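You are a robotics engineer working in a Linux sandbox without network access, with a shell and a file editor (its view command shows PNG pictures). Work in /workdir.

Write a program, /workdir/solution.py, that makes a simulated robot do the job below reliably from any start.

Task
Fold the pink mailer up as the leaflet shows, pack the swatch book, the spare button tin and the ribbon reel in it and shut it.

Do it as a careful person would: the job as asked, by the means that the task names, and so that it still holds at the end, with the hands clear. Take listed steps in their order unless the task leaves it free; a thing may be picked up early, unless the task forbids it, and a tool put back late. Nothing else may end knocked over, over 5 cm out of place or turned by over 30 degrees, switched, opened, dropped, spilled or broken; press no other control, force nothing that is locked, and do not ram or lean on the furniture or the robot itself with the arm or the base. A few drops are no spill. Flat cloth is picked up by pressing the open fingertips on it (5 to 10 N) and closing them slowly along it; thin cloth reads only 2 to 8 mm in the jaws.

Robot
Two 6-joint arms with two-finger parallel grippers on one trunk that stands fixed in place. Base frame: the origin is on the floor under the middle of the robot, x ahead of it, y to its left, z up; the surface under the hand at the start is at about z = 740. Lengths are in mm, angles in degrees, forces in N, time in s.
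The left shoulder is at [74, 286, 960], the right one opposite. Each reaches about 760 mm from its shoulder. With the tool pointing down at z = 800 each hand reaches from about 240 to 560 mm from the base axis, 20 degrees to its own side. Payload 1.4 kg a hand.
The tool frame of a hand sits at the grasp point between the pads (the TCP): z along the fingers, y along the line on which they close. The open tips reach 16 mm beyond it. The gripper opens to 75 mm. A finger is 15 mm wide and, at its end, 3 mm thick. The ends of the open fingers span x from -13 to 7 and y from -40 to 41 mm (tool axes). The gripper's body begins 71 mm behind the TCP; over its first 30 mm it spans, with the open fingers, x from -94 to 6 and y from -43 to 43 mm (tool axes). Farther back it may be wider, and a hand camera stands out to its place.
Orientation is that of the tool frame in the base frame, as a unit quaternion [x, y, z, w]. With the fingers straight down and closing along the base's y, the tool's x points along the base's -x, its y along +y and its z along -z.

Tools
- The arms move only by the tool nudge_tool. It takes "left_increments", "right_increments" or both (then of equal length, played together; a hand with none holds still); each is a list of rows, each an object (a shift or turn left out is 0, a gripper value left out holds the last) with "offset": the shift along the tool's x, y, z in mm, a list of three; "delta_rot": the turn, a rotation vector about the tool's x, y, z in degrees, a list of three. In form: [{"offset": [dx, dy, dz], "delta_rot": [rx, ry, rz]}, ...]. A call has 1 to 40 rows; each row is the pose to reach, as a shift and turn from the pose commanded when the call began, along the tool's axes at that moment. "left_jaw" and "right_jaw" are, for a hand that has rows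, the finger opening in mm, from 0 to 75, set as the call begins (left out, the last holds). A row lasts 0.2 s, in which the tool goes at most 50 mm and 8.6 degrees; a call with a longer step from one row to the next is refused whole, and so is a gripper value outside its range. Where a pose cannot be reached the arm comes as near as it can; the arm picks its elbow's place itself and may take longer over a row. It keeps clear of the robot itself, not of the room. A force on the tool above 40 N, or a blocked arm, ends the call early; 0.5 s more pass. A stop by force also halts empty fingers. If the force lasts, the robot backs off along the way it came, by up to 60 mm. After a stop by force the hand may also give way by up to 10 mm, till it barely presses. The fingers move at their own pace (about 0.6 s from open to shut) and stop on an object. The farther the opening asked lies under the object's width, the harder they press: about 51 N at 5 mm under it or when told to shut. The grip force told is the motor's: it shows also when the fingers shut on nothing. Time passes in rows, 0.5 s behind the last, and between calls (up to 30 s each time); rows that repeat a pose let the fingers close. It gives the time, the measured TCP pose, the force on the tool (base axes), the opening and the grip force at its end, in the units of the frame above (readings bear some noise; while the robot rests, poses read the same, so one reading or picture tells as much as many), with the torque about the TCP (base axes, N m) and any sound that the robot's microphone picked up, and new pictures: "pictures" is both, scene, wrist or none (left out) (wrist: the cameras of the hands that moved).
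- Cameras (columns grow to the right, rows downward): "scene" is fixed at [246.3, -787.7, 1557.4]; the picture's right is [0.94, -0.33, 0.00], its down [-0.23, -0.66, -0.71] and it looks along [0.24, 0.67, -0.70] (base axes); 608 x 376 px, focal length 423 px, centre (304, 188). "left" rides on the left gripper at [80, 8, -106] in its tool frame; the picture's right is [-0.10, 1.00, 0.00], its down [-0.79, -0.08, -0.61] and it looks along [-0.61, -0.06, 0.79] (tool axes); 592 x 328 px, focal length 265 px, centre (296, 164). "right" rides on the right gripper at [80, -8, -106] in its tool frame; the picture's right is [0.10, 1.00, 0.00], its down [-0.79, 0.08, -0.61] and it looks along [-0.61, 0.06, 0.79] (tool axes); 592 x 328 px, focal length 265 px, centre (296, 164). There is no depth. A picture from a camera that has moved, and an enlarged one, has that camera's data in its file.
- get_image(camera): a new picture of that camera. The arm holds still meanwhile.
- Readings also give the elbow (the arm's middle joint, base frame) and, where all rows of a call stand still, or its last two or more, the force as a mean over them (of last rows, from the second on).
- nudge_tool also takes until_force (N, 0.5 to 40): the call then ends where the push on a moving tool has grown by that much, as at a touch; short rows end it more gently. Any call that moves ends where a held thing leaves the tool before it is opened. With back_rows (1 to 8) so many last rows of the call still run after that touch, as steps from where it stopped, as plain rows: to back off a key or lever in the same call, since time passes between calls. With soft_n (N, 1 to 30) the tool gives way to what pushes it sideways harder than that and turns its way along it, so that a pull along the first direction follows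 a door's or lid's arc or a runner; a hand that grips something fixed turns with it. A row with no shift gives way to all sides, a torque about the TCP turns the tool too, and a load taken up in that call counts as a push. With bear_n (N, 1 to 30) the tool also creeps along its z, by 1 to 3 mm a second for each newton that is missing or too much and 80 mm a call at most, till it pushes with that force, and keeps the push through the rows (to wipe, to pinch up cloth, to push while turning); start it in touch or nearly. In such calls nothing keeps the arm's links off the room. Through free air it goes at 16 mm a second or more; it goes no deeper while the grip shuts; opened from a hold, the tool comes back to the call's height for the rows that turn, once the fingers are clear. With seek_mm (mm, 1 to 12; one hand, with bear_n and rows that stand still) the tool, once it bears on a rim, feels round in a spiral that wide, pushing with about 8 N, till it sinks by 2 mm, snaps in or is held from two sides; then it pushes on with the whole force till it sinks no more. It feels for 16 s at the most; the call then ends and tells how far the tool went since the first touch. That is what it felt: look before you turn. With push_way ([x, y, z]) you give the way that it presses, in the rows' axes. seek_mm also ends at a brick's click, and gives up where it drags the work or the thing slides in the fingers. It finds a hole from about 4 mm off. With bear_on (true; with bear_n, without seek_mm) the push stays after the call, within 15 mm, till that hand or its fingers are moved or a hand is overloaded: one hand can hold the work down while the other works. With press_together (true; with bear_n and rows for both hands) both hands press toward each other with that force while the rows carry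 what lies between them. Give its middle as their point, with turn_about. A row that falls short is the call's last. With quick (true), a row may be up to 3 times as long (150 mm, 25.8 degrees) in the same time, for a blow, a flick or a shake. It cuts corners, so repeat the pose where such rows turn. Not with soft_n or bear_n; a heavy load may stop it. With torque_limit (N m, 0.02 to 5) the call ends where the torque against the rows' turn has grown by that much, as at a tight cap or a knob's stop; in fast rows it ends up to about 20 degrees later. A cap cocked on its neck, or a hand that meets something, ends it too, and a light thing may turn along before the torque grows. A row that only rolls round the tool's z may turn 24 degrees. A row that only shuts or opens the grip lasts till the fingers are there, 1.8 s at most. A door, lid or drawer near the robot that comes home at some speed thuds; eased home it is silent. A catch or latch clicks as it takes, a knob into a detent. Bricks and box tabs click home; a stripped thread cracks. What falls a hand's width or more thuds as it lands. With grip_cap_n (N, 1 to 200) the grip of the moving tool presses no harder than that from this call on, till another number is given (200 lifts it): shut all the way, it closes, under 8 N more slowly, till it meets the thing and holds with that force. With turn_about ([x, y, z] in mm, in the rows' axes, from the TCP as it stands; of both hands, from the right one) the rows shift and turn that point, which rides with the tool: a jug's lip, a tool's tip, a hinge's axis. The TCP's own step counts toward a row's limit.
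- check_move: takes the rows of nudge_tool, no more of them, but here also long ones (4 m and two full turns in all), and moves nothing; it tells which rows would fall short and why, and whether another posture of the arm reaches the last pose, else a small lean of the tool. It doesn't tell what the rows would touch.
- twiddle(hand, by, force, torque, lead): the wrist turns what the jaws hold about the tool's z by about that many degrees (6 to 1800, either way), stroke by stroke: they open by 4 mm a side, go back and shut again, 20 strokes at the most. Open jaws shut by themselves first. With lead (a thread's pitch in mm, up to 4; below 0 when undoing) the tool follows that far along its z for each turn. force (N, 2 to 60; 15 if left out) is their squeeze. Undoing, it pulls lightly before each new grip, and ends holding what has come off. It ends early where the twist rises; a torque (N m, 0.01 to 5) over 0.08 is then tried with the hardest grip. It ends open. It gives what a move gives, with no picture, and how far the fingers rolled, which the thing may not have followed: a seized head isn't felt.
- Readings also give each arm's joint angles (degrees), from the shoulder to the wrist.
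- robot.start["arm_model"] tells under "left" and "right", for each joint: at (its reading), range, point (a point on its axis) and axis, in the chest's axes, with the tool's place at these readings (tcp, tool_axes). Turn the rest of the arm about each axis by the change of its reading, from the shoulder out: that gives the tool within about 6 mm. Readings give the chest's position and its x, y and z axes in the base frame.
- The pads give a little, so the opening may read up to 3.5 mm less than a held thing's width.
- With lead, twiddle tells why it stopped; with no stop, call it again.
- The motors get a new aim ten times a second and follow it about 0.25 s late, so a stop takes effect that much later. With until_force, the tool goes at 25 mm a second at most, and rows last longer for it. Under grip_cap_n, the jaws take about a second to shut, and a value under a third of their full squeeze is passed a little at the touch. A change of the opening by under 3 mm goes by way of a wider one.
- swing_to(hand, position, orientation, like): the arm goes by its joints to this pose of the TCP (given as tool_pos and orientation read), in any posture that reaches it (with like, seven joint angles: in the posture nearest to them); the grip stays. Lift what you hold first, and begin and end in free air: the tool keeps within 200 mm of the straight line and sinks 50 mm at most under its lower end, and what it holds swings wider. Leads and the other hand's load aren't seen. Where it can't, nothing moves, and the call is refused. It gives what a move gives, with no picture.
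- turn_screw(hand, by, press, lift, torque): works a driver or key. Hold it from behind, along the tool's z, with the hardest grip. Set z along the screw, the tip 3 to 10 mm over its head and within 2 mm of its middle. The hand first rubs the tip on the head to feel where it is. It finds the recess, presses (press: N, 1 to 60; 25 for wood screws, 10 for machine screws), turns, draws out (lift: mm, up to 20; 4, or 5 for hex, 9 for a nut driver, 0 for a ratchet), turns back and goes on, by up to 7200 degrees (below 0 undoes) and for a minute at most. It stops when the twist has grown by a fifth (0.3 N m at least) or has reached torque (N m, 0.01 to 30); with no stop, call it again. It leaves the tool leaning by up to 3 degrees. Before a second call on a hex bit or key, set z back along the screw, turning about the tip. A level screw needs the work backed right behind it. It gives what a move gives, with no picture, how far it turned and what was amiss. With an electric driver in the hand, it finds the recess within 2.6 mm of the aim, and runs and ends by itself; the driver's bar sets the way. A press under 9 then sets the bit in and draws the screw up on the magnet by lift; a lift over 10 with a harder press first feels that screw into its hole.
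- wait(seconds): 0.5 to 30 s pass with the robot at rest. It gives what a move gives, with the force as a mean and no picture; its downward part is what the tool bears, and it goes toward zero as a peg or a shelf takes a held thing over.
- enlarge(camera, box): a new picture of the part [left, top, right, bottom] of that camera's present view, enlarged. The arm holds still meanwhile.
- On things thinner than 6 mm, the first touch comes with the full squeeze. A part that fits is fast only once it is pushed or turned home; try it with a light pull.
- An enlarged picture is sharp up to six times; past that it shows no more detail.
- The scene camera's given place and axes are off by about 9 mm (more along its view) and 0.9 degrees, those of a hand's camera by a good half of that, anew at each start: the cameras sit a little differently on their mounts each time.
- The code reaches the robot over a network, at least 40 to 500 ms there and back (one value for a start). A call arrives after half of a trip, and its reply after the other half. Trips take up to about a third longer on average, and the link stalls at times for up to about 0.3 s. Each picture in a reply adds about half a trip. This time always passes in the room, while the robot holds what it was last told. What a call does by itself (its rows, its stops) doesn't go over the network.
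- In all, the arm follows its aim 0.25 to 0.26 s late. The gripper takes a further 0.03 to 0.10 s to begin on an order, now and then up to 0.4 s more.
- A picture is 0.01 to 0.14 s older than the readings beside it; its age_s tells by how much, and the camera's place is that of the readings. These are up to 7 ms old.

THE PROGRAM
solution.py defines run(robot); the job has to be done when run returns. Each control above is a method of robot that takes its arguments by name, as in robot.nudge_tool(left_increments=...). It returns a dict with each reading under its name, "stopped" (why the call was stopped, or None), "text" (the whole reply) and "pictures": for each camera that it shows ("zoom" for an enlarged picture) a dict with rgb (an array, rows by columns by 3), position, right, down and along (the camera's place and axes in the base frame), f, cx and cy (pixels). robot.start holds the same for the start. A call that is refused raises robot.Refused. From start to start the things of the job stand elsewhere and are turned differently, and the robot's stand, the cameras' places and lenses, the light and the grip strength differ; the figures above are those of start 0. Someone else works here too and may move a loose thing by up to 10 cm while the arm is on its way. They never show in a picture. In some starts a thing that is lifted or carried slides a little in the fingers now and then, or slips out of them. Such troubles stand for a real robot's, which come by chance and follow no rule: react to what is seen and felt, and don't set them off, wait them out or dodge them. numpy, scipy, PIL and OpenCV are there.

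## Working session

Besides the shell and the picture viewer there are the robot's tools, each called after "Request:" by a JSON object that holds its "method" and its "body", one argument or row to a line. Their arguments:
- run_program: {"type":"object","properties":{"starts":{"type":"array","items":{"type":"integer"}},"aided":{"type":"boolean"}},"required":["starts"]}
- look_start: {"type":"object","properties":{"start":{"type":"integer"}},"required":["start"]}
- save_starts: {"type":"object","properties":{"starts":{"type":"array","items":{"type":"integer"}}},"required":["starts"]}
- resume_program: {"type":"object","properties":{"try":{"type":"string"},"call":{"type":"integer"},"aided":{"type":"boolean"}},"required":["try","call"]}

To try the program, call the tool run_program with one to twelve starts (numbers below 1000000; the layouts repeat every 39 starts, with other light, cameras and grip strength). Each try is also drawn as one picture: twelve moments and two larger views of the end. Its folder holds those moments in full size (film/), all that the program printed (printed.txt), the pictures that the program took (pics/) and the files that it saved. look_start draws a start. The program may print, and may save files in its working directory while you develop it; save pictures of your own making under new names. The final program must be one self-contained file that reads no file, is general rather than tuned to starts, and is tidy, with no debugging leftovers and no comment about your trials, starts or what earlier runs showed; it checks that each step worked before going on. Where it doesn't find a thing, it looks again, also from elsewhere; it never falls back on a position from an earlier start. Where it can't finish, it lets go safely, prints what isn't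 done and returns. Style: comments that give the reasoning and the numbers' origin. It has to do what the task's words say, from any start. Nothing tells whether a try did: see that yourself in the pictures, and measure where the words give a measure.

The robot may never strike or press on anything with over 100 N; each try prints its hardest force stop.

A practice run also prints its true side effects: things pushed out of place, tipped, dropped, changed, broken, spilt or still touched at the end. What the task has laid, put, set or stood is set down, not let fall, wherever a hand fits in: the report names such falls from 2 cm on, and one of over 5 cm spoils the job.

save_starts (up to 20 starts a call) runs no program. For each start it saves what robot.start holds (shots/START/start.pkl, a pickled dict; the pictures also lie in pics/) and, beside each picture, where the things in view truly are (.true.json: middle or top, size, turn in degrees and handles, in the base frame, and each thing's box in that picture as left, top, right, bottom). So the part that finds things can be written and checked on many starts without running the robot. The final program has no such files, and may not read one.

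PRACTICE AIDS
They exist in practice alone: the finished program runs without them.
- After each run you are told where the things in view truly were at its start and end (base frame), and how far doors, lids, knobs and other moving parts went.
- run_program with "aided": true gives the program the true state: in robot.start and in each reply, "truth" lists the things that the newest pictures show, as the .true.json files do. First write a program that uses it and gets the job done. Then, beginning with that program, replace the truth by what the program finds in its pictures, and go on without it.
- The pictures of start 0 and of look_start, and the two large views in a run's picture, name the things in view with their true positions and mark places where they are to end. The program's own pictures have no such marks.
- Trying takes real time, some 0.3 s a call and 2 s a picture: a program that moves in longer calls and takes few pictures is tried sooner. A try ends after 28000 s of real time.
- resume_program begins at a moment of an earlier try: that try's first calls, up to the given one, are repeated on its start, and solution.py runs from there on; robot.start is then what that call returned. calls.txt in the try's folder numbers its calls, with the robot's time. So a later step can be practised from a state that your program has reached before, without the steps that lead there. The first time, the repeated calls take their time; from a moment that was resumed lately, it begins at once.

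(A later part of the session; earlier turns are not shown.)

```bash
cd /workdir; cat src/e2_calibrate.py src/e3_things.py
```

```text
# ---------------------------------------------------------------- learning the arms' errors

FINGER_ENDS = np.array([[5.4, -38.8, 15.6], [5.4, 38.8, 15.6]])     # the open fingers' corners that the camera sees
NEAR = 500                                  # until the table has been seen, the hands stay this near to the robot
UNMODELLED = np.diag(np.repeat([0.08, 0.4], 3) ** 2)                # of a camera's pose, in deg and mm


def find_finger_end(view, guess):
    """The upper end of the dark finger near this pixel, if it stands against something light."""
    column, row = np.round(guess).astype(int) - 22
    light = cv2.resize(view.rgb[row:row + 48, column:column + 44].mean(-1), None, fx=6, fy=6,
                       interpolation=cv2.INTER_CUBIC)
    if np.percentile(light[:36], 5) < 85:
        return None
    dark = light < (np.median(light[:60]) + np.percentile(light, 4)) / 2
    labels = cv2.connectedComponents(dark.astype(np.uint8))[1]
    if not labels[-1].any():
        return None
    finger = labels == np.bincount(labels[-1][labels[-1] > 0]).argmax()
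    top = finger.any(1).argmax()
    end = np.flatnonzero(finger[min(top + 9, len(finger) - 1)])
    if top < 10 or len(end) > 60:
        return None
    return np.array([column + (end.mean() + 0.5) / 6, row + top / 6]) - 0.5


def least_squares(misfit, sigma, rounds=6):
    """Gauss-Newton on unknowns that lie round 0 with these sigmas. `misfit` gives rows; a row far off counts less."""
    x = np.zeros(len(sigma))
    for turn in range(rounds):
        rows = misfit(x)
        slopes = np.array([(misfit(x + step) - rows).ravel() * 1e3 for step in np.diag(sigma * 1e-3)]).T
        weight = np.repeat(1 / (1 + (rows ** 2).mean(1) / (4 + 1e4 * 0.05 ** turn)), rows.shape[1])
        x -= sigma * np.linalg.solve(slopes.T @ (slopes * weight[:, None]) + np.eye(len(x)),
                                     slopes.T @ (weight * rows.ravel()) + x / sigma)
    return x


class Looker(Robot):
    def picture(self, arm):
        return View(self.call("get_image", camera=arm.name)["pictures"][arm.name], arm)

    def way_is_free(self, arm, tool):
        """Whether a swing to this pose stays near the robot and clear of it, and well above the table."""
        q, room = arm.solve(tool)
        if room < 8:
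            return False
        for share in np.linspace(1, 0.1, 10):
            hand = arm.pose_at(arm.goal + share * (q - arm.goal))
            balls = apply(hand, np.r_[HAND_BALLS[:, :3], [[0, -40, TIP], [0, 40, TIP]]])
            radii = np.r_[HAND_BALLS[:, 3], 0, 0]
            if (arm.room(hand) < 4 or (balls[:, 2] - radii).min() < TABLE + 50
                    or (balls[:, 0] + radii - (balls[:, 2] - TABLE) / 4).max() > NEAR):
                return False
        return True

    def survey(self, arm):
        """Pictures of the hand's own side of the table. The hand ends parked."""
        views = []
        for x, y, z, yaw, lean in ((340, 230, 950, 35, 15), (370, 400, 940, -5, 20), (330, 400, 930, -35, 0)):
            self.swing(arm, hand_pose([x, y * arm.side, z], yaw * arm.side, (-lean, 0)), rest=2)
            views.append(self.picture(arm))
        return views

    def tour(self, arm, count):
        """Pictures of the flat blank from postures like those of the work: low, and leaning to the hand's side."""
        chance, outline, views = np.random.default_rng(0), apply(self.box, OUTLINE), []
        for attempt in range(20000):
            lean = chance.normal((-8, 14 * arm.side), 22)
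            tool = hand_pose(chance.uniform((250, -90, 800), (500, 250, 910)) * [1, arm.side, 1],
                             arm.side * chance.uniform(-120, 60), lean)
            local = apply(inverse(tool @ camera_mount(arm.side, arm.errors)), outline)
            across, down = local[:, :2].T / np.maximum(local[:, 2], 1)
            # The picture reaches to 1.1 and 0.6 of the focal length; the fingers cover much of its lower half.
            shown = (np.abs(across) < 1.05) & (down > -0.56) & (down < np.where(np.abs(across) < 0.27, 0.4, 0.03))
            if np.linalg.norm(lean) < 55 and shown.mean() > 0.45 - attempt / 1e5 and self.way_is_free(arm, tool):
                self.swing(arm, tool, rest=2)
                views.append(self.picture(arm))
                if len(views) == count:
                    break
        self.rise(arm, 150)
        self.park(arm)
        return views

    def sight_blank(self, view):
        """The camera's pose against the flat blank, or None if the picture shows too little of it."""
        box, _ = match_blank([view], rotvec(self.box)[2] + np.arange(-12, 13, 4))
        fit = Fit([view], box, {}, {"box": (1e-3, 1e-3), "camera": (4, 25)}, (24, 16, 10, 6, 4, 3, 3))
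        if fit.met.sum() < 120 or fit.share < 0.75:
            return None
        scale = np.linalg.cholesky(np.linalg.inv(fit.covariance[3:, 3:] + UNMODELLED)).T
        return view, gravity_torque(view.arm.side, view.q), fit, scale

    def adjust(self, sightings):
        """Fit both arms' errors and the blank's place to the sightings, and the cameras' mounts to the fingers."""
        count, rough, ends, known = len(ARM_SIGMA), self.box, {}, {}
        for arm in self.arms.values():
            views = [view for view, *_ in sightings if view.arm is arm]
            found = [[find_finger_end(view, end) for end in view.project(apply(view.hand, FINGER_ENDS))]
                     for view in views]
            found = [pair for pair in found if all(end is not None for end in pair)]
            if len(views) < 7 or not found:
                raise Trouble(f"the {arm.name} camera did not see enough of the mailer to learn the arm's errors")
            ends[arm] = (np.median(found, axis=0) - views[0].centre) / views[0].focal, views[0].focal

        def unpack(x):
            box = shifted(rough @ pose(rot([0, 0, x[-1]])), [x[-3], x[-2], 0])
            return box, {self.left: x[:count], self.right: x[count:2 * count]}

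        def rows_of(arm, errors, box):
            mount, rows = camera_mount(arm.side, errors), []
            for view, load, fit, scale in sightings:
                if view.arm is arm:
                    camera = fit.box @ inverse(box) @ true_pose(arm.side, view.q, errors, view.way, load) @ mount
                    seen = fit.cameras[0]
                    rows.append(scale @ np.r_[rotvec(seen[:3, :3] @ camera[:3, :3].T), seen[:3, 3] - camera[:3, 3]])
            local = apply(inverse(mount), FINGER_ENDS)
            # The fingers' ends are found to about 0.4 pixels.
            return rows + [np.r_[(local[:, :2] / local[:, 2:] - ends[arm][0]).ravel() * ends[arm][1] / 0.4, 0, 0]]

        def misfit(x):
            box, errors = unpack(x)
            keys = {arm: (arm, errors[arm].tobytes(), box.tobytes()) for arm in errors}
            for arm, key in keys.items():
                if key not in known:
                    known[key] = rows_of(arm, errors[arm], box)
            return np.concatenate([known[key] for key in keys.values()])

        x = least_squares(misfit, np.r_[ARM_SIGMA, ARM_SIGMA, 30, 30, 5])
        self.box, errors = unpack(x)
        for arm in errors:
            arm.errors = errors[arm]
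        self.misfit = misfit(x)
        if np.median(np.abs(self.misfit)) > 2:
            raise Trouble("the arms' errors could not be learnt")

    def calibrate(self):
        """Find the blank, then use it as the target from which the arms' errors are learnt."""
        start = self.robot.start["pictures"]
        views = [View(start[name], arm) for name, arm in self.arms.items()]
        for arm in self.arms.values():
            self.park(arm)
        for arm in self.arms.values():
            views += self.survey(arm)
        self.box, share = match_blank(views + [View(start["scene"])])
        if share < 0.5:
            self.box = box_pose(400, 0, -90)
            for arm in self.arms.values():
                views += self.tour(arm, 4)
            self.box, share = match_blank(views)
        if share < 0.5:
            raise Trouble("the mailer was not found")
        for arm in self.arms.values():
            views += self.tour(arm, 12)
        self.views = views
        self.adjust([sighting for sighting in map(self.sight_blank, views) if sighting])
        for view in views:
            view.update()
        return views


# ---------------------------------------------------------------- finding the table and the three things

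THICKNESS = 16                              # of all three things


def lying(x, y, yaw=0):
    return pose(rot([0, 0, yaw]), [x, y, TABLE])


def ramp(value, low, high):
    return np.clip((value - low) / (high - low), 0, 1).astype(np.float32)


def disc(radius):
    return cv2.getStructuringElement(cv2.MORPH_ELLIPSE, (2 * round(radius) + 1,) * 2)


def classify(view):
    """For each pixel how much it looks like wood, dark, red and pale, judged against the table's own colour."""
    if view.classes is None:
        zone = GRID[30:130, 45:285]
        wood = view.sample(view.evidence(), zone) < -0.9
        usual = np.median(view.sample(view.rgb, zone)[wood], axis=0) if wood.sum() > 50 else np.array([175, 140, 100])
        red, green, blue = np.log((view.rgb + 8) / (usual + 8)).transpose(2, 0, 1)
        # Against the wood, red - green and blue - green are 0.12 and 0.32 on the card, 0.6 and 0.4 on the reel,
        # -0.13 and 0.2 on the tin and on the book. Shadows leave both near 0.
        reddish, grey = ramp(red - green, 0.25, 0.42), ramp(blue - red, 0.1, 0.25)
        view.classes = {
            "wood": ramp(red - green, -0.07, -0.04) * ramp(np.abs(blue - green), 0.13, 0.08) * ramp(green, -0.9, -0.7),
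            "dark": np.maximum(ramp(red, -1.1, -1.5), ramp(red, -0.4, -0.7) * grey) * (1 - reddish),
            "red": reddish,
            "pale": grey * ramp(green, -0.4, -0.15) * ramp(pinkness(view.rgb), 0.06, 0.03)}
    return view.classes


def from_above(views, kind, grid):
    """For each point of a level grid the share of the views in which it looks like this."""
    total, count = 0, 1e-6
    for view in views:
        # A view from straight above counts most: it is the sharpest and has the least in the way.
        weight = (view.sample(view.open, grid) > 0.99) * unit(view.camera[:3, 3] - grid)[..., 2] ** 3
        total += weight * view.sample(classify(view)[kind], grid)
        count += weight
    return (total / count).astype(np.float32)


def free_table(views, box):
    """For each cell of GRID how many mm it lies inside the table's free part (outside: below 0).

    The flat blank and anything as small as the three things count as free.
    """
    table = (cv2.blur(from_above(views, "wood", GRID), (3, 3)) > 0.45).astype(np.uint8)
    table = cv2.morphologyEx(table, cv2.MORPH_OPEN, disc(1)) | (panel_at(apply(inverse(box), GRID)) > 0)
    table = cv2.morphologyEx(np.pad(table, 12), cv2.MORPH_CLOSE, disc(11))[12:-12, 12:-12]
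    table = cv2.morphologyEx(table, cv2.MORPH_OPEN, disc(5))
    labels = cv2.connectedComponents(table, connectivity=4)[1]
    table = (labels == np.bincount(labels[table > 0]).argmax()).astype(np.uint8)
    return CELL * (cv2.distanceTransform(table, cv2.DIST_L2, 5) - cv2.distanceTransform(1 - table, cv2.DIST_L2, 5))


def look_up(table, points):
    """A map on GRID at these points."""
    cells = np.clip(np.round((points[..., :2] - GRID[0, 0, :2]) / CELL), 0, np.array(table.shape) - 1).astype(int)
    return table[cells[..., 0], cells[..., 1]]


class Thing:
    def __init__(self, name, colour, length, width):
        self.name, self.colour, self.length, self.width = name, colour, length, width
        self.round = length == width
        self.place = None                   # its frame on the table, x along its length
        self.arm = None                     # the arm on whose side it lies

    def gap(self, points, place=None):
        """How far these points lie outside its outline, seen from above; inside it is below 0."""
        local = np.abs(apply(inverse(self.place if place is None else place), points)[..., :2])
        if self.round:
            return np.linalg.norm(local, axis=-1) - self.width / 2
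        beyond = local - [self.length / 2, self.width / 2]
        return np.linalg.norm(np.maximum(beyond, 0), axis=-1) + np.minimum(beyond.max(-1), 0)

    def match(self, views, grid, allowed, yaws, rim):
        """Its best place on this grid and a score up to 1: its colour inside the outline, none in a rim round it."""
        cell = grid[1, 0, 0] - grid[0, 0, 0]
        # Where both its top and its foot fall on its colour is where it stands; the tin's side mirrors the table.
        # Closing fills in the lettering.
        colour = np.min([cv2.morphologyEx(from_above(views, self.colour, grid + height * EZ), cv2.MORPH_CLOSE, disc(14 / cell))
                         for height in ((THICKNESS,) if self.colour == "pale" else (0, THICKNESS))], axis=0)
        size = int((math.hypot(self.length, self.width) / 2 + rim) / cell) + 1
        patch = np.stack(np.mgrid[-size:size + 1, -size:size + 1, :1], -1)[:, :, 0] * cell
        best = -2, None
        for yaw in (0,) if self.round else yaws:
            gap = self.gap(patch, lying(0, 0, yaw))
            inside = ramp(gap, cell / 2, -cell / 2)
            around = ramp(gap, rim + cell / 2, rim - cell / 2) - inside
            scores = np.where(allowed, cv2.filter2D(colour, -1, inside / inside.sum() - around / around.sum()), -1)
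            _, score, _, (column, row) = cv2.minMaxLoc(scores)
            if score > best[0]:
                near = (scores > score - 0.02) & (np.linalg.norm(grid - grid[row, column], axis=-1) < 10)
                best = score, lying(*grid[near].mean(0)[:2], yaw)
        return best[1], best[0]

    def search(self, views, table):
        return self.match(views, GRID, (table > 22) & (GRID[..., 0] < 700), range(0, 180, 10), 20)

    def refine(self, views, near, reach=25):
        span = np.arange(-reach - 65., reach + 66)
        grid = np.stack(np.meshgrid(span + near[0, 3], span + near[1, 3], near[2, 3], indexing="ij"), -1)[:, :, 0]
        return self.match(views, grid, np.linalg.norm(grid - near[:3, 3], axis=-1) < reach,
                          rotvec(near)[2] + np.arange(-16, 17, 2), 8)


def make_things():
    return [Thing("swatch book", "dark", 85, 52), Thing("ribbon reel", "red", 48, 48),
            Thing("spare button tin", "pale", 46, 46)]
```

```bash
cd /workdir; sed -n 1,260p src/f_ops.py
```

```text
# ---------------------------------------------------------------- handling the card

FLIP_Y = np.diag([1., -1, 1, 1])
FLIP_X = np.diag([-1., 1, 1, 1])


class Place:
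    """A frame in which hand poses and forces are written. It may be mirrored, for the other side or hand."""

    def __init__(self, frame):
        self.frame = frame
        self.flip = FLIP_Y if np.linalg.det(frame) < 0 else np.eye(4)

    def __call__(self, tip, yaw=0, lean=(0, 0), finger=(0, 0)):
        """As hand_pose, but at yaw 0 the camera is on the -y side."""
        return self.frame @ hand_pose(tip, yaw + 90, lean, finger) @ self.flip

    def turned(self, tip, axes, finger):
        axes = axes @ rot([0, 0, 90]) @ DOWN
        return self.frame @ pose(axes, np.asarray(tip, float) - axes @ [*finger, TIP]) @ self.flip

    def force(self, *force):
        return self.frame[:3, :3] @ np.array(force, float)

    def tip(self, arm, finger=(0, 0)):
        return apply(inverse(self.frame) @ arm.pose @ self.flip, [*finger, TIP])


def point_on(name, angles, out, along, off):
    """A point `out` from a panel's hinge, at `along` on it, and `off` the card to the inside."""
    panel = PANELS[name]
    flat = panel.pivot + out * np.cross(EZ, panel.axis) + along * np.abs(panel.axis) + off * EZ
    return apply(panel_frames(angles)[name], flat)


def normal_of(name, angles):
    return panel_frames(angles)[name][:3, 2]


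class Folder(Watcher):
    def hold(self, arm, at, spot, yaw, lean, force=14):
        """Press the card to the table with the shut fingers."""
        self.move(arm, at((*spot, 10), yaw, lean), jaw=0)
        self.move(arm, at((*spot, 1.5), yaw, lean), step=7, push=(0, 0, -force))

    def let_up(self, arm, height=20):
        """Take the push off before moving on, or the fingers would drag the card along."""
        self.move(arm, shifted(arm.target, 8 * EZ), step=10)
        self.move(arm, shifted(arm.target, (height - 8) * EZ))

    def pinch(self, arm):
        """Shut the fingers and tell whether there is card between them."""
        self.grip(arm, 0)
        return 1 < arm.opening < 2 * CARD

    def insist(self, fold, arm, hinge, wanted, needed, far=290):
        """Creased card springs back: fold and look until the panel stays at the angle wanted, or at least needed."""
        for _ in range(3):
            fold(arm)
            self.angles[hinge] = wanted
            self.look(arm, hinge, far=far)
            if self.angles[hinge] >= wanted:
                return
        if self.angles[hinge] < needed:
            raise Trouble(f"the mailer's {hinge} does not stay folded")

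    def scoop(self, arm, at):
        """Work the outer finger under a flat flap. `at` has its origin on the edge, x pointing away from the card."""
        def hand(x, z, axes):
            return at.turned((x, 0, z), axes, (-6.5, -35))

        upright = rot([0, 6, 0])
        self.move(arm, hand(8, 20, upright), jaw=70)
        self.move(arm, hand(6, -1, upright), step=5, push=at.force(0, 0, -1.5))
        self.move(arm, (hand(-1, -1, upright), at.force(-3, 0, -1)), (hand(-1, 18, upright), at.force(-3, 0, 0.7)),
                  (hand(-1, 1, upright), at.force(-3, 0, 0)), step=3.5)
        corner = rot([0, 5, 0]) @ rot([-1, 0, 0]) @ rot([0, 0, 4])
        self.move(arm, hand(4, 2, upright), (hand(4, -1, corner), at.force(0, 0, -1.5)), step=5)
        self.move(arm, hand(-1, -1, corner), step=4, push=at.force(-4, 0, -1))
        spun = rot([18, 0, 0]) @ corner
        turned = rot([0, 0, -14]) @ spun
        laid = rot([0, 37, 0]) @ turned
        self.move(arm, *(hand(-1, 14, axes) for axes in (corner, spun, turned, laid)), step=4, turn=4,
                  push=at.force(-4, 0, 0.7))
        self.move(arm, hand(-17, 14, laid), step=5, push=at.force(-1, 0, 0.5))

    def edge(self, arm, x, y, facing):
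        """The place for scooping at this point of the outline; the left hand works as the right one's mirror."""
        return Place(self.box @ pose(rot([0, 0, facing]), (x, y, 0)) @ (FLIP_Y if arm is self.left else np.eye(4)))

    def raise_back(self, left):
        at = Place(self.box)
        edge = self.edge(left, -20, 305.6, 90)
        self.swing(left, edge.turned((8, 0, 80), rot([0, 6, 0]), (-6.5, -35)))
        self.scoop(left, edge)
        self.see((0, 150, 30), 300)

        def arc(angle, out=228):
            return at(point_on("back", {"back": angle}, out, -20, -1.5), -90,
                      (np.interp(angle, [5, 30], [-10, -25]), np.interp(angle, [5, 30], [42, 30])), (0, 35))

        self.move(left, *((arc(angle), 1.2 * at.force(*normal_of("back", {"back": angle})))
                          for angle in range(10, 131, 10)), step=14)
        self.see((0, 50, 100), 300)
        self.move(left, *(arc(angle) for angle in range(120, 59, -10)), arc(50, 240), arc(48, 290), step=20)
        self.see((0, 100, 100), 300)

    def crease_back(self, left):
        at, first = Place(self.box), min(self.angles["back"] - 5, 60)

        def nose(angle, out, lean, force=0):
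            angles = {"back": angle}
            return (at(point_on("back", angles, out, 0, -4), -90, (np.interp(out, [80, 220, 275], [-12, -30, -40]), lean)),
                    force * at.force(*normal_of("back", angles)))

        self.move(left, nose(first, 275, 38), jaw=0)
        self.move(left, nose(first, 215, 42), nose(70, 205, 42), nose(85, 160, 42, 0.4), nose(95, 110, 38, 1),
                  nose(110, 70, 30, 2), nose(125, 60, 22, 3), nose(137, 60, 15, 3), step=12)
        self.see((0, 0, 60), 300)
        last = nose(147, 60, 15, 8)
        self.move(left, last, step=4)
        self.see((0, 0, 60), 300)
        self.press_on(left, last[0], 14)
        self.see((0, 0, 60), 300)
        self.move(left, nose(125, 62, 22), nose(100, 70, 35), nose(70, 85, 52), step=12)
        self.see((0, 0, 60), 300)

    def fold_back(self):
        left, right = self.left, self.right
        self.swing(right, Place(self.box)((0, -25, 70), -90, (0, -55)))
        self.hold(right, Place(self.box), (0, -25), -90, (0, -55), 20)
        self.insist(self.raise_back, left, "back", 30, 20, 400)
        self.let_up(right, 12)
        self.hold(right, Place(self.box), (0, -50), -90, (0, -55))
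        self.insist(self.crease_back, left, "back", 76, 68, 400)
        self.let_up(right)

    def on_lid(self, angle, out=225):
        return Place(self.box)(point_on("back", {"back": angle}, out, -20, 4), -90, (-30, 5))

    def raise_front(self, right):
        left, first = self.left, self.angles.get("front", 0) + 10

        def hand(angle, tilt=0, out=50):
            frame = turn_about(PANELS["back"].pivot, (-tilt, 0, 0))
            tip = point_on("front", {"front": angle}, out, 22 + (50 - out) / 2, 0)
            return Place(self.box).turned(apply(frame, tip),
                                          rot([90 - angle - tilt, 0, 0]) @ rot([0, -25, 0]) @ rot([0, 0, -90]), (0, 0))

        self.move(right, Place(self.box)((40, -150, 60), -90, (0, -50)))
        self.move(left, self.on_lid(68, 285), self.on_lid(100, 285), self.on_lid(100), jaw=0)
        self.move(left, *(self.on_lid(angle) for angle in (90, 80, 70, 60, 52, 46)), step=14)
        self.see((0, 0, 60), 300)
        self.move(right, hand(first, 20, 95), jaw=75)
        self.move(right, hand(first, 20), step=12)
        held = self.pinch(right)
        self.see((0, 0, 60), 300)
        self.move(left, self.on_lid(60), self.on_lid(70, 285))
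        if not held:
            self.move(right, hand(first, 20, 100))
            return
        self.move(right, hand(25, 10), hand(45, 1), step=8, turn=4)
        self.box = box_pose(404, 98, -5)
        self.move(right, hand(60, 1), step=10)
        self.move(right, *(hand(angle) for angle in range(75, 106, 15)), turn=5, push=(0, 0, -3))
        self.see((0, 0, 60), 300)
        self.move(right, *(hand(angle) for angle in (90, 70, 52)))
        self.grip(right, 30)
        self.move(right, hand(52, 0, 100))

    def crease_front(self, right):
        at = Place(self.box)

        def nose(angle, force=0, out=56):
            angles = {"front": angle}
            return (at(point_on("front", angles, out, -30, -4), -90, (0, -50)),
                    force * at.force(*normal_of("front", angles)))

        self.move(right, nose(28, 0, 105), jaw=0)
        self.move(right, nose(28), nose(45), nose(60, 1), nose(80, 2), nose(95, 3), step=8)
        self.see((0, -50, 30))
        self.move(right, nose(110, 3), nose(125, 3), nose(137, 3), step=8)
        self.move(right, nose(158, 13, 54), step=4)
        self.see((0, -50, 30))
        self.move(right, nose(125), nose(100), nose(70, 0, 70), nose(55, 0, 110), step=12)

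    def fold_front(self):
        left, right = self.left, self.right
        self.insist(self.raise_front, right, "front", 40, 34)
        self.move(left, self.on_lid(95, 280), Place(self.box)((-55, 20, 110), -90, (-10, 0)))
        self.hold(left, Place(self.box), (-55, 30), -90, (-10, 0), 18)
        self.insist(self.crease_front, right, "front", 79, 70)

    def side(self, arm):
        """The mailer's frame, mirrored for the left hand so that +x is always the hand's own side."""
        return Place(self.box @ (FLIP_X if arm is self.left else np.eye(4)))

    def handle(self, arm, up=0):
        return self.side(arm)((48, -56.5, 50 + up), 90, (33, 0))

    def take_handle(self, arm):
        self.move(arm, self.handle(arm, 45), jaw=45)
        self.move(arm, self.handle(arm), step=10)
        if not self.pinch(arm):
            raise Trouble(f"the {arm.name} hand found no front wall to hold")
        arm.anchor, self.angles["front"] = self.handle(arm), 90

    def slide(self, arm, *places):
        for place in places:
            self.box = box_pose(*place)
            self.move(arm, self.handle(arm, 1), step=15, turn=4)
        arm.anchor = self.handle(arm)
        self.press_handle(arm)
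        self.look(self.other(arm))

    def bring_round(self):
        self.park(self.right)
        self.let_up(self.left, 90)
        self.take_handle(self.left)
        self.slide(self.left, (405, 180, -25), (384, 200, -45), (372, 195, -65), (374, 110, -82), (378, 0, -90))

    def fold_back_ear(self, arm):
        at = self.side(arm)

        def nose(angle, force=0, out=34):
            angles = {"back": 87, "back ear R": angle}
            return (at(point_on("back ear R", angles, out, 76, -4), -22, (46, np.interp(angle, [0, 80], [-15, -25]))),
                    force * at.force(*normal_of("back ear R", angles)))

        self.move(arm, at((190, 40, 90), -22, (46, -15)), at((170, 88, 24), -22, (46, -15)), jaw=0)
        self.move(arm, at((125, 90, 20), -22, (46, -15)), step=12)
        self.move(arm, nose(0, 1), nose(20, 2.5), nose(40, 2.5), nose(60, 2.5), nose(80, 2.5), nose(95, 2.5), step=7)
        self.move(arm, nose(70), nose(45), at((175, 40, 50), -22, (46, -20)), at((200, 0, 70), 35, (46, -20)), step=14)

        def shove(angle, force=0, out=41):
            angles = {"back": np.interp(angle, [60, 175], [80, 58]), "back ear R": angle}
            return (at(point_on("back ear R", angles, out, 84, -5), 90, (46, -22)),
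                    force * at.force(*normal_of("back ear R", angles)))

        self.move(arm, at((175, 45, 50), 90, (46, -22)), shove(25, 0, 48), step=14)
        self.move(arm, shove(50), shove(70, 1), *(shove(angle, 2.2) for angle in (90, 110, 130, 150)), shove(175, 2.5), step=7)
        self.see((90, 0, 30), 150)
        self.move(arm, *(shove(angle) for angle in (150, 120, 90, 60)), at((165, 10, 60), 90, (40, -10)), step=12)

    def fold_front_ear(self, arm):
        at = self.side(arm)

        def nose(angle, force=0, out=38):
            angles = {"front": 90, "front ear R": angle}
            return (at(point_on("front ear R", angles, out, -98.5, -4), 95, (32, 12)),
                    force * at.force(*normal_of("front ear R", angles)))

        self.move(arm, at((175, -60, 70), 95, (32, 12)), at((165, -85, 50), 95, (32, 12)), nose(-30, 0, 45))
        self.move(arm, nose(0, 1), *(nose(angle, 2) for angle in range(20, 161, 20)), step=7)
        self.see((90, 0, 30), 150)
        self.move(arm, *(nose(angle) for angle in (130, 100, 60)), at((160, -30, 90), 95, (32, 12)), step=12)

    def draw_lid(self, arm):
```

```bash
cd /workdir; sed -n 260,470p src/f_ops.py
```

```text
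    def draw_lid(self, arm):
        at = self.side(arm)

        def hook(angle, x, force=0):
            angles = {"back": angle}
            return (at(point_on("back", angles, 135, x, -4), -60, (50, -5)), force * at.force(*normal_of("back", angles)))

        self.move(arm, at((185, -20, 100), 0, (40, 0)), hook(80, 175), hook(57, 170), hook(57, 125))
        self.move(arm, hook(75, 125), hook(95, 125, 0.5), step=12)
        self.see((90, 0, 30), 150)
        self.move(arm, hook(78, 125), hook(76, 175), step=8)

    def under_flap(self, arm, outer, top, out, lean, jaw=0, force=0):
        at, angles = self.side(arm), {"outer R": outer, "top R": top}
        return (at(point_on("top R", angles, out, -22, -2), 0, (lean, -18), (0, jaw / 2 + 2)),
                force * at.force(*normal_of("top R", angles)))

    def start_side(self, arm):
        at, other = self.side(arm), self.other(arm)
        self.move(arm, at((230, -20, 80), 0, (50, 0)), at((275, -28, 12), 0, (52, -8)), jaw=0)
        self.move(other, other.anchor, shifted(other.anchor, 32 * EZ), step=8)
        self.move(arm, at((226, -28, 8), 0, (52, -8)), step=10)
        self.move(other, other.anchor, step=8)
        self.press_handle(other)
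        self.move(arm, *(self.under_flap(arm, angle, 0, 58, 50, 0, 1.3) for angle in (15, 30, 45, 55)), step=10)
        self.see((90, 0, 30), 200)
        self.move(arm, *(self.under_flap(arm, angle, 0, out, 50) for angle, out in ((35, 58), (20, 62), (15, 105))), step=14)
        self.move(arm, at((270, -35, 130), 0, (45, 0)))

    def roll_side(self, arm):
        at = self.side(arm)

        def nose(*values):
            return self.under_flap(arm, *values)

        self.move(arm, at((270, -35, 130), 0, (45, 0)), nose(12, 0, 105, 50), nose(12, 0, 58, 50), jaw=0)
        self.move(arm, *(nose(angle, 0, 58, 50, 0, 1) for angle in (30, 45, 60)), step=10)
        self.move(arm, nose(60, 0, 58, 45, 52, 1), jaw=52, step=12)
        self.move(arm, nose(75, 0, 56, 40, 52, 1), nose(90, 5, 54, 35, 52, 1.5), step=10)
        self.see((90, 0, 30), 200)
        self.move(arm, nose(90, 25, 52, 28, 52, 3), nose(90, 50, 50, 18, 52, 3), step=8)
        self.see((90, 0, 30), 200)
        self.move(arm, nose(90, 75, 46, 6, 52, 3), nose(90, 95, 45, 0, 52, 3), step=8)
        self.see((90, 0, 30), 200)
        self.roll_down(arm)

    def roll_down(self, arm):
        at = self.side(arm)

        def fork(x, z, jaw, force=0):
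            return at((x, -22, z), 0, (0, -18), (0, -jaw / 2)), (0, 0, -force)

        self.move(arm, fork(97, 62, 52, 3), fork(95, 54, 52, 3), step=6)
        for jaw, z, force in ((42, 48, 3), (33, 43, 3), (24, 40, 3), (15, 38, 3)):
            self.move(arm, fork(95, z, jaw, force), jaw=jaw, step=6)
        self.see((90, 0, 30), 200)
        self.sounds.clear()
        for jaw in (8.8, 8.3, 9.4, 8.0):
            self.move(arm, fork(95, 40, jaw), jaw=jaw, rest=2)
            for z, force in ((34, 3), (26, 6), (20, 9)):
                self.move(arm, fork(95, z, jaw, force), step=4)
                if self.clicks() >= 2:
                    break
            self.see((90, 0, 30), 200)
            self.move(arm, shifted(arm.pose, 2 * EZ), step=6)
            self.grip(arm, 24 if self.clicks() >= 2 else 13)
            if self.clicks() >= 2:
                break
            self.move(arm, fork(97, 42, 13), step=8)
        self.move(arm, fork(102, 105, 24))

    def clicks(self):
        return " ".join(self.sounds).count("click")

    def press_handle(self, arm):
        self.move(arm, arm.anchor, push=(0, 0, -12), step=7)

    def drop_handle(self, arm):
        self.move(arm, arm.anchor, step=7)
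        self.grip(arm, 45)
        self.move(arm, self.handle(arm, 45), self.side(arm)((130, -70, 130), 70, (35, 0)))

    def swap_hold(self, arm):
        self.move(arm, self.side(arm)((110, -70, 130), 90, (33, 0)))
        self.take_handle(arm)
        self.drop_handle(self.other(arm))
        self.press_handle(arm)
        self.look(self.other(arm))

    def fold_ears(self, arm):
        self.insist(self.fold_back_ear, arm, "back ear " + arm.end, 78, 65)
        self.insist(self.fold_front_ear, arm, "front ear " + arm.end, 78, 65)

    def fold_side(self, arm):
        outer, top, inner = (f"{name} {arm.end}" for name in ("outer", "top", "inner"))
        self.insist(self.start_side, arm, outer, 16, 14)
        if arm is self.left:
            self.insist(self.draw_lid, arm, "back", 79, 76)
        self.roll_side(arm)
        self.angles.update({outer: 90, top: 82, inner: 97})
        self.look(arm, outer, top, inner)
        if self.clicks() < 2 and self.angles[top] + self.angles[inner] < 170:
            raise Trouble(f"the tabs of the {arm.name} wall did not lock")

    def fold_sides(self):
        left, right = self.left, self.right
        self.fold_ears(right)
        self.swap_hold(right)
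        self.ckpt("swap1")
        self.fold_ears(left)
        self.fold_side(left)
        self.swap_hold(left)
        self.ckpt("swap2")
        self.fold_side(right)
        self.drop_handle(left)
        self.look(left)
        for arm in (left, right):
            self.park(arm)

    def fold_wing(self, arm):
        at = self.side(arm)

        def nose(angle, force=0, out=54):
            angles = {"back": 83.5, "lid": np.interp(angle, [0, 20, 60, 100], [0, 10, 4, 0]), "wing R": angle}
            lean = np.interp(angle, [0, 70, 172], [55, 52, 36]), np.interp(angle, [0, 70, 172], [0, -22, -48])
            return (at(point_on("wing R", angles, out, 190, -4), 45, lean),
                    force * at.force(*normal_of("wing R", angles)))

        self.move(arm, at((185, 20, 135), 45, (55, 0)), at((175, 90, 132), 45, (55, 0)), nose(-15), jaw=0)
        self.move(arm, nose(0, 1), nose(20, 3), nose(40, 3), step=7)
        self.see((60, 50, 100), 200)
        self.move(arm, *(nose(angle, 2) for angle in range(60, 161, 20)), nose(175, 2.5), step=8)
        self.see((60, 50, 100), 200)
        self.move(arm, *(nose(angle) for angle in (150, 120, 90, 65)), at((160, 0, 140), 45, (52, -22)), step=12)

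    def fold_tuck(self, arm):
        at = self.side(arm)

        def hand(angle, out=30, force=0):
            angles = {"back": 83.5, "tuck": angle}
            return (at.turned(point_on("tuck", angles, out, 25 + (out - 30) * 0.7, 0),
                              rot([angle - 6.5, 0, 0]) @ rot([0, 35, 0]) @ rot([0, 0, 90]), (0, 0)),
                    at.force(0, force, 0))

        angle, beside = self.angles.get("tuck", 0), at((170, 30, 245), 90, (40, 0))
        self.move(arm, beside, hand(angle, 78), jaw=45)
        self.move(arm, hand(angle), step=10)
        if self.pinch(arm):
            self.move(arm, *(hand(turn, 30, 2 if turn < 50 else 1.3) for turn in (20, 40, 60, 80, 96) if turn > angle),
                      turn=4)
            self.see((0, 50, 150), 200)
            angle = 50
            self.move(arm, hand(75), hand(angle))
        self.grip(arm, 30)
        self.move(arm, hand(angle, 90), beside)

    def fold_flaps(self):
        left, right = self.left, self.right
        self.move(left, self.side(left)((130, -70, 130), 70, (35, 0)))
        self.take_handle(left)
        self.press_handle(left)
        self.look(right)
        self.insist(self.fold_wing, right, "wing R", 86, 82)
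        self.swap_hold(right)
        self.insist(self.fold_wing, left, "wing L", 86, 82)
        self.slide(right, (360, -40, -50))
        self.ckpt("wings")
        self.insist(self.fold_tuck, left, "tuck", 40, 30)
        self.drop_handle(right)
        self.look(left)

    def shut_lid(self, arm):
        at, other = self.side(arm), self.other(arm)
        self.move(other, self.side(other)((100, -10, 110), 0, (28, -15)), jaw=0)
        self.move(other, self.side(other)((90.5, -5, 82), 0, (28, -15)))
        self.move(other, self.side(other)((90.5, -5, 74.6), 0, (28, -15)), step=5, push=(0, 0, -12))

        def fork(rise, up=0, along=0, across=0, lean=None):
            back = np.interp(rise, [75, 96.5], [91, 83.5])
            angles = {"back": back, "lid": 180 - back - rise}
            axes = rot([82 - rise if lean is None else lean, 0, 0]) @ rot([0, 20, 0])
            tip = point_on("lid", angles, 85, 0, -1.4) + up * axes[:, 2]
            return (at.turned(tip, axes @ rot([0, 0, 90]), (0, -22)),
                    at.force(*panel_frames(angles)["lid"][:3, :3] @ [0, -along, across]))

        self.move(arm, at((150, 60, 270), 90, (30, 0)), fork(96.5, 95), jaw=44)
        self.move(arm, fork(96.5, 75))
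        self.move(arm, fork(96.5, 45), fork(92, 15, 2.5), fork(85, 0, 3.3), step=7)
        self.see((0, 0, 120), 200)
        self.move(arm, *(fork(rise, 0, 3, 2.5) for rise in (75, 65)), turn=3)
        self.see((0, 0, 120), 200)
        self.move(arm, *(fork(rise, 0, 2.5, 1.5) for rise in (55, 45, 38)), turn=3)
        self.see((0, 0, 120), 200)
        self.move(arm, *(fork(rise, 0, 2.5, 1.5) for rise in (32, 27)), turn=2)
        self.see((0, 0, 120), 200)
        self.move(arm, fork(23, 0, 1, 2, 42), fork(17, 0, 0, 2.5, 28), step=5, turn=3)
        self.see((0, 0, 120), 200)
        self.move(arm, fork(8, 0, 0, 3, 20), fork(-2, 0, 0, 7, 15), step=5)
        self.see((0, 0, 120), 200)
        self.move(arm, fork(3, 0, 0, 0, 15), fork(3, 60, 0, 0, 15), step=10)
        self.let_up(other, 60)

    def shut(self):
        self.shut_lid(self.left)
        self.park(self.right)
        self.angles.update(lid=92, tuck=88)
        self.look(self.left, "lid")
        self.park(self.left)
        if self.angles["back"] + self.angles["lid"] < 170:
            raise Trouble("the lid does not stay shut")
```

```bash
cd /workdir; cat src/g_items.py src/h_push.py
```

```text
# ---------------------------------------------------------------- the three things

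# Where each thing goes on the mailer's floor: x, the y at which it is lowered and that to which it is slid, and
# the lean that keeps the gripper's body off the upright lid. The fingers need 51 mm to a side wall, the tuck
# flap 5 mm behind the front wall.
BERTHS = {"swatch book": (-30, 3, 3, 20), "ribbon reel": (30, 20, 29, 32), "spare button tin": (30, -25, -17, 16)}
ASIDE = {1: (300, 520), -1: (320, -440)}    # beyond all that the blank and the hands sweep while they fold


def grasp_of(yaw, lean):
    """The hand in a thing's frame. It leans to its camera's side only, so that both fingertips stay level."""
    return hand_pose((0, 0, 3 + lean / 10), yaw, (-lean * cosd(yaw), -lean * sind(yaw)))


class Packer(Folder):
    def find_things(self, views):
        self.table, self.things = free_table(views, self.box), make_things()
        for thing in self.things:
            place, score = thing.search(views, self.table)
            thing.place = thing.refine(views, place)[0] if score > 0.5 else None
        for thing in self.things:
            if thing.place is None:
                self.seek(thing, self.arms.values())
            thing.arm = self.left if thing.place[1, 3] > 0 else self.right

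    def seek(self, thing, arms):
        """Look for a thing all over the table."""
        for arm in arms:
            self.grip(arm, 75)
            views = self.survey(arm)
            place, score = thing.search(views, self.table)
            if score > 0.5:
                thing.place = thing.refine(views, place)[0]
                return
        raise Trouble(f"the {thing.name} was not found")

    def clearance(self, hand):
        """How far the hand stays from the mailer and from the leaflet, which leans back by 30 degrees."""
        balls = apply(hand, HAND_BALLS[:, :3])
        rim = rim_at(self.box, self.angles)
        feet = balls - 0.45 * (balls[:, 2:] - TABLE) * EX
        room = np.where(feet[:, 0] > 450, look_up(self.table, feet), 99)
        return (np.minimum(room, np.linalg.norm(balls[:, None] - rim, axis=2).min(1)) - HAND_BALLS[:, 3]).min()

    def best_grasp(self, thing, place, leans):
        """The grasp that leaves the most room to the arm and the fingers, and its merit (below 0: none will do)."""
        others = [other for other in self.things if other is not thing]
        prints = np.array([[x, y * (thing.width / 2 + 11), TIP] for x in (-20, -7, 6) for y in (-1, 1)])

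        def merit(yaw, lean):
            hand = place @ grasp_of(yaw, lean)
            fingers = apply(hand, prints)
            free = min([other.gap(fingers).min() for other in others] + [self.clearance(hand), 15])
            room = min([thing.arm.room(shifted(hand, up * EZ)) for up in (0, 35, 70)] + [12])
            on_card = panel_at(apply(inverse(self.box), fingers)).any() and not self.angles
            return min(free + 3, 2 * room - 4) + 0.3 * (free + room) - lean / 5 - 4 * on_card

        best = max((merit(yaw, lean), yaw, lean) for yaw in range(0, 360, 15 if thing.round else 180) for lean in leans)
        return grasp_of(*best[1:]), best[0]

    def holds(self, thing):
        return abs(thing.arm.opening - thing.width + 1) < 5

    def take(self, thing, leans):
        """Pick a thing up, after a look from above and one from close by, since it may have been moved meanwhile."""
        arm = thing.arm
        for _ in range(8):
            grasp, _ = self.best_grasp(thing, thing.place, leans)
            self.swing(arm, shifted(thing.place @ grasp, 70 * EZ), jaws={arm: 75}, rest=2)
            views = [self.picture(arm)]
            place, score = thing.refine(views, thing.place)
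            if score > 0.6 and distance(place, thing.place)[0] < 15:
                thing.place = place
                self.move(arm, shifted(place @ grasp, 24 * EZ), rest=2)
                views.append(self.picture(arm))
                place, score = thing.refine(views[1:], thing.place)
                if score > 0.5 and distance(place, thing.place)[0] < 10:
                    thing.place = thing.refine(views, thing.place)[0]
                    hand = thing.place @ grasp
                    self.move(arm, shifted(hand, 20 * EZ), hand, jaw=thing.width + 20, step=6)
                    if arm.pose[2, 3] < hand[2, 3] + 7:
                        self.grip(arm, 0, grip_cap_n=25)
                        self.move(arm, shifted(hand, 24 * EZ), step=10)
                        if self.holds(thing):
                            return grasp
                    self.move(arm, arm.target, jaw=75, grip_cap_n=200)
            self.find_again(thing)
        raise Trouble(f"the {thing.name} could not be picked up")

    def find_again(self, thing):
        arm = thing.arm
        self.rise(arm, 130)
        self.grip(arm, 75, grip_cap_n=200)
        views = [self.picture(arm)]
        place, score = thing.search(views, np.where(np.linalg.norm(GRID - arm.tip, axis=-1) < 300, self.table, 0))
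        if score > 0.6:
            thing.place = thing.refine(views, place)[0]
        else:
            self.seek(thing, [arm])

    def free_spot(self, thing):
        """The place nearest to the side of the table where a thing has room and can be taken up again for packing."""
        arm, size = thing.arm, math.hypot(thing.length, thing.width) / 2 if not thing.round else thing.width / 2
        room = np.min([other.gap(GRID) - 22 for other in self.things if other is not thing] + [self.table], axis=0)
        card = (panel_at(apply(inverse(self.box), GRID)) == 0).astype(np.uint8)
        room = np.minimum(room, CELL * cv2.distanceTransform(card, cv2.DIST_L2, 5) - 10)
        far = np.linalg.norm(GRID[..., :2] - ASIDE[arm.side], axis=-1) + 20 * np.maximum(size + 15 - room, 0)
        return GRID.reshape(-1, 3)[far.argmin(), :2]

    def set_aside(self, thing):
        arm, lean = thing.arm, BERTHS[thing.name][3]
        for _ in range(4):
            grasp = self.take(thing, (0, 12, 24, 36))
            spot = self.free_spot(thing)

            def merit(place):
                room = min(arm.room(between(thing.place, place, share) @ grasp) for share in (0.35, 0.7, 1))
                later = 0 if thing.round else min(self.best_grasp(thing, place, (lean,))[1], 15)
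                return 3 * min(room, 8) + later - distance(place, thing.place)[1] / 50

            goal = max((lying(*spot, yaw) for yaw in range(0, 360, 15)), key=merit)
            self.move(arm, shifted(goal @ grasp, 24 * EZ))
            if self.holds(thing):
                self.move(arm, goal @ grasp, step=7)
                self.grip(arm, thing.width + 18, grip_cap_n=200)
                self.rise(arm, 70)
                thing.place = goal
                return
            self.find_again(thing)
        raise Trouble(f"the {thing.name} could not be moved out of the way")

    def clear_table(self):
        """The things lie where the flat blank has to go, so they are put by the table's sides first."""
        for thing in sorted(self.things, key=lambda thing: -abs(thing.place[1, 3])):
            x, y = thing.place[:2, 3] - ASIDE[thing.arm.side]
            clear = y * thing.arm.side > (-75 if thing.round else -20) and x < 110
            if not clear or self.best_grasp(thing, thing.place, BERTHS[thing.name][3:])[1] < 8:
                self.set_aside(thing)
                self.park(thing.arm)

    def lies_inside(self, thing):
        """Look steeply down into the tray."""
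        arm = thing.arm
        beside = self.side(arm)((200, -30, 140), 90, (0, -14))
        self.move(arm, beside, self.side(arm)((112, -15, 140), 90, (-22, -14)), jaw=75, rest=2)
        views = [self.picture(arm)]
        self.move(arm, beside)
        return any(thing.refine(views, self.box @ pose(rot([0, 0, yaw]), CARD / 2 * EZ), 72)[1] > 0.45
                   for yaw in ((0,) if thing.round else range(0, 180, 30)))

    def pack(self, thing):
        arm, (x, y, slid, lean) = thing.arm, BERTHS[thing.name]

        def hand(x, y, height):
            return Place(self.box)((x, y, CARD / 2 + 3 + lean / 10 + height), 0, (0, -lean))

        # It is carried low as far as it can be, and enters the tray near the middle: if it has slid in the
        # fingers, it then meets a wall's face and not its edge.
        beside, over = hand(-210 * arm.side, -20, 22), hand(x, y / 3, 95)
        legs = (([beside], 30), ([hand(-165 * arm.side, -10, 95), over], 30),
                ([hand(x, y / 3, 72), hand(x, y, 25), hand(x, y, 12)], 12), ([hand(x, y, 0), hand(x, slid, 0)], 5))
        for _ in range(4):
            self.take(thing, (lean,))
            for number, (stations, step) in enumerate(legs):
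                self.move(arm, *stations, step=step)
                packed = self.holds(thing)
                if not packed:
                    break
            self.grip(arm, thing.width + 8 if packed else 0, grip_cap_n=200)
            if number > 0:
                self.rise(arm, 60)
                self.move(arm, over, hand(-190 * arm.side, -40, 115), step=20)
                packed = packed or self.lies_inside(thing)
                self.see((0, 0, 0), 150)
            if packed:
                self.park(arm)
                return
            self.find_again(thing)
        raise Trouble(f"the {thing.name} could not be packed")

    def pack_all(self):
        for thing in self.things:
            self.pack(thing)


# ---------------------------------------------------------------- pushing the flat blank into place

# The first folds need both the front wall and the far end of the lid in reach, and the blank clear of the stand.
FIRST_PLACE, FIRST_SLACK = np.array([409, 114, -8]), np.array([13, 25, 5])
STROKE_STEP, STROKE_STEPS = 18, 12


def place_of(box):
    return np.array([box[0, 3], box[1, 3], rotvec(box)[2]])


def moved(places, points):
    """Points of the blank (as complex numbers) when it lies at these places (x, y, yaw)."""
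    return places[..., 0] + 1j * places[..., 1] + points * np.exp(1j * np.radians(places[..., 2]))


def plane(points):
    return np.stack([points.real, points.imag, np.full(points.shape, TABLE)], -1)


def make_strokes():
    """Pushes square to the blank's straight edges: the finger's path, and the blank's shift and turn on the way.

    A sheet that is pushed at r from the middle of its area turns by (r x f) / c^2 for each mm that it goes,
    where c is the mean distance of its area from that middle.
    """
    area = (np.argwhere(PANEL_MAP > 0) - 640) @ [0.5, 0.5j]
    middle = area.mean()
    spread = np.abs(area - middle).mean()
    contacts, fingers, shifts, turns = [], [], [], []
    for point, out in zip(RIM[:, :2] @ [1, 1j], RIM_OUT[:, :2] @ [1, 1j]):
        card = panel_at(plane(point + out * np.array([-2 - 13j, -2 + 13j, 3 - 17j, 3 + 17j, 3, 26 - 17j, 26 + 17j]))) > 0
        if card[:2].all() and not card[2:].any() and all(abs(point - other) > 26 for other in contacts):
            contacts.append(point)
            spin = ((point - middle).conjugate() * -out).imag / spread ** 2 + 1e-9
            pole = middle - 1j * out / spin
            turn = np.exp(1j * np.sign(spin) * STROKE_STEP * np.arange(STROKE_STEPS + 1) / abs(point - pole))
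            fingers.append(np.r_[point + 16 * out, pole + (point + 5 * out - pole) * turn[1:]])
            shifts.append(pole * (1 - turn[1:]))
            turns.append(np.angle(turn[1:], deg=True))
    return np.array(fingers), np.array(shifts), np.array(turns)


class PushPlanner:
    """Searches for the fewest strokes of one finger that bring the blank to its first place."""

    def __init__(self, table, things):
        self.fingers, self.shifts, self.turns = make_strokes()
        loose = np.min([thing.gap(GRID) for thing in things], axis=0)
        far = GRID[..., 0] > 300            # nearer than this, what is not table is the air beyond its edge
        room = np.minimum(np.minimum(np.where(far, table, 99), loose + 8), GRID[..., 0] - 128)
        self.low = np.array([250, -200, -180])
        self.cell = np.array([8, 8, 3])
        places = np.stack(np.mgrid[250:600:8, -200:400:8, -180:180:3], -1)
        self.room = np.full(places.shape[:-1], 99.)
        for point in OUTLINE[::6, :2] @ [1, 1j]:
            self.room = np.minimum(self.room, look_up(room, plane(moved(places, point))))
        # A hand gets its fingertips down to the table within 585 mm of its shoulder, leaning by 30 degrees at most.
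        self.reach = {side: (np.hypot(GRID[..., 0] - 60, GRID[..., 1] - 300 * side) < 585) & (GRID[..., 0] > 245)
                      & (side * GRID[..., 1] > -130) & (table > np.where(far, 55, 14)) & (loose > 35)
                      for side in SIDES.values()}

    def cells(self, places):
        places = np.concatenate([places[..., :2], wrap(places[..., 2:])], -1)
        cells = np.clip(np.round((places - self.low) / self.cell), 0, np.array(self.room.shape) - 1).astype(int)
        return np.ravel_multi_index(np.moveaxis(cells, -1, 0), self.room.shape)

    @staticmethod
    def off(places):
        """How far places are from the first place, in units of its slack."""
        gap = places - FIRST_PLACE
        return np.abs(np.concatenate([gap[..., :2], wrap(gap[..., 2:])], -1)) / FIRST_SLACK

    def first_stroke(self, place):
        """The first stroke of the best plan: the side of the hand, the finger's path and where the blank ends."""
        least = min(self.room.flat[self.cells(place)] - 4, 14)
        places, costs, firsts, best = place[None], np.zeros(1), None, (np.inf, None)
        reached = np.full(self.room.size, np.inf)
        for _ in range(14):
            here = places[:, None, None]
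            shift = moved(here, self.shifts)
            after = np.stack([shift.real, shift.imag, here[..., 2] + self.turns], -1)
            cells, fingers = self.cells(after), plane(moved(here, self.fingers))
            room = self.room.flat[cells]
            hands = {side: np.logical_and.accumulate(look_up(reach, fingers), -1)[..., 1:]
                     for side, reach in self.reach.items()}
            allowed = np.logical_and.accumulate(room > least, -1) & (hands[1] | hands[-1])
            cost = costs[:, None, None] + 1 + np.cumsum(0.02 + 0.012 * np.maximum(30 - room, 0), -1)
            chosen = np.argwhere(allowed & (cost < reached[cells]))
            if firsts is None:
                start = hands, fingers[0], after[0]
            firsts = chosen[:, 1:] if firsts is None else firsts[chosen[:, 0]]
            places, costs, cells = (table[tuple(chosen.T)] for table in (after, cost, cells))
            off = self.off(places)
            final = np.where(off.max(1) < 0.6, costs + off.max(1), np.inf)
            if len(final) and final.min() < best[0]:
                best = final.min(), firsts[final.argmin()]
            if not len(final) or best[0] < costs.min() + 1:
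                break
            # Keep the most promising plans, but only one in each neighbourhood, so that detours stay among them.
            order = np.argsort(costs + np.linalg.norm(off * FIRST_SLACK / [90, 90, 22], axis=1))
            order = order[np.sort(np.unique(np.round(places[order] / [24, 24, 7]) @ [1, 1e2, 1e4], return_index=True)[1])]
            places, costs, firsts = (table[order[:1200]] for table in (places, costs, firsts))
            reached[cells[order[:1200]]] = costs
        if best[1] is None:
            raise Trouble("there is no room to push the mailer to where it can be folded")
        (hands, fingers, after), (contact, last) = start, best[1]
        path = fingers[contact, :last + 2]
        side = max((side for side in hands if hands[side][0, contact, last]), key=lambda side: side * path[:, 1].mean())
        return side, path, after[contact, last]


class Pusher(Packer):
    def stroke(self, arm, path):
        """Slide the shut fingertips along the table; 3 N keep them down although the arm's height is 2 mm in doubt."""
        x, y = path[:, :2].mean(0) - [60, 300 * arm.side]
        bearing, inward = math.degrees(math.atan2(y, x)), -unit([x, y])

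        def merit(choice):
            hands = [hand_pose(point, *choice) for point in (path[0], path[len(path) // 2], path[-1])]
            room = min(arm.room(shifted(hand, up * EZ)) for hand in hands for up in (0, 45))
            return min(room, 12) - np.linalg.norm(choice[1]) / 8 - abs(choice[0] - bearing) / 100

        style = max(((bearing + turn, lean * inward) for turn in (-90, -45, 0, 45, 90) for lean in (-10, 0, 12, 22, 32)),
                    key=merit)
        hands = [hand_pose(point, *style) for point in path]
        ways = unit(np.diff(path, axis=0))
        self.swing(arm, shifted(hands[0], 45 * EZ), jaws={arm: 0})
        self.move(arm, shifted(hands[0], 10 * EZ))
        self.move(arm, (hands[0], -3 * EZ), *((hand, 2 * way - 3 * EZ) for hand, way in zip(hands[1:], ways)),
                  (shifted(hands[-1], 3 * EZ - 7 * ways[-1]), 0 * EZ), shifted(hands[-1], 22 * EZ - 9 * ways[-1]), step=9)
        self.rise(arm, 45)

    def watch(self, arm):
        self.swing(arm, hand_pose([330, 300 * arm.side, 940], -55 * arm.side), jaws={arm: 75}, rest=2)

    def find_flat(self):
        """Both hands watch the flat blank from its sides."""
        views = [self.picture(arm) for arm in self.arms.values()]
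        fit = Fit(views, match_blank(views)[0], {}, {"box": (15, 5), "camera": (0.2, 1)}, (14, 8, 4, 3, 3))
        if fit.met.sum() < 200 or fit.share < 0.7:
            raise Trouble("the mailer does not lie flat where the hands can see it")
        self.box = fit.box

    def push_into_place(self):
        planner = PushPlanner(self.table, self.things)
        for arm in self.arms.values():
            self.watch(arm)
        for _ in range(30):
            self.find_flat()
            if planner.off(place_of(self.box)).max() < 1:
                return
            side, path, self.expected = planner.first_stroke(place_of(self.box))
            arm = self.left if side > 0 else self.right
            self.stroke(arm, path)
            self.watch(arm)
        raise Trouble("the mailer could not be pushed to where it can be folded")


# ---------------------------------------------------------------- the job

class Job(Pusher):
    def steps(self):
        return [("start", self.prepare), ("A", self.push_into_place), ("back", self.fold_back), ("front", self.fold_front),
                ("C", self.bring_round), ("tray", self.fold_sides), ("packed", self.pack_all), ("flaps", self.fold_flaps),
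                ("shut", self.shut)]

    def prepare(self):
        self.find_things(self.calibrate())
        self.clear_table()
```

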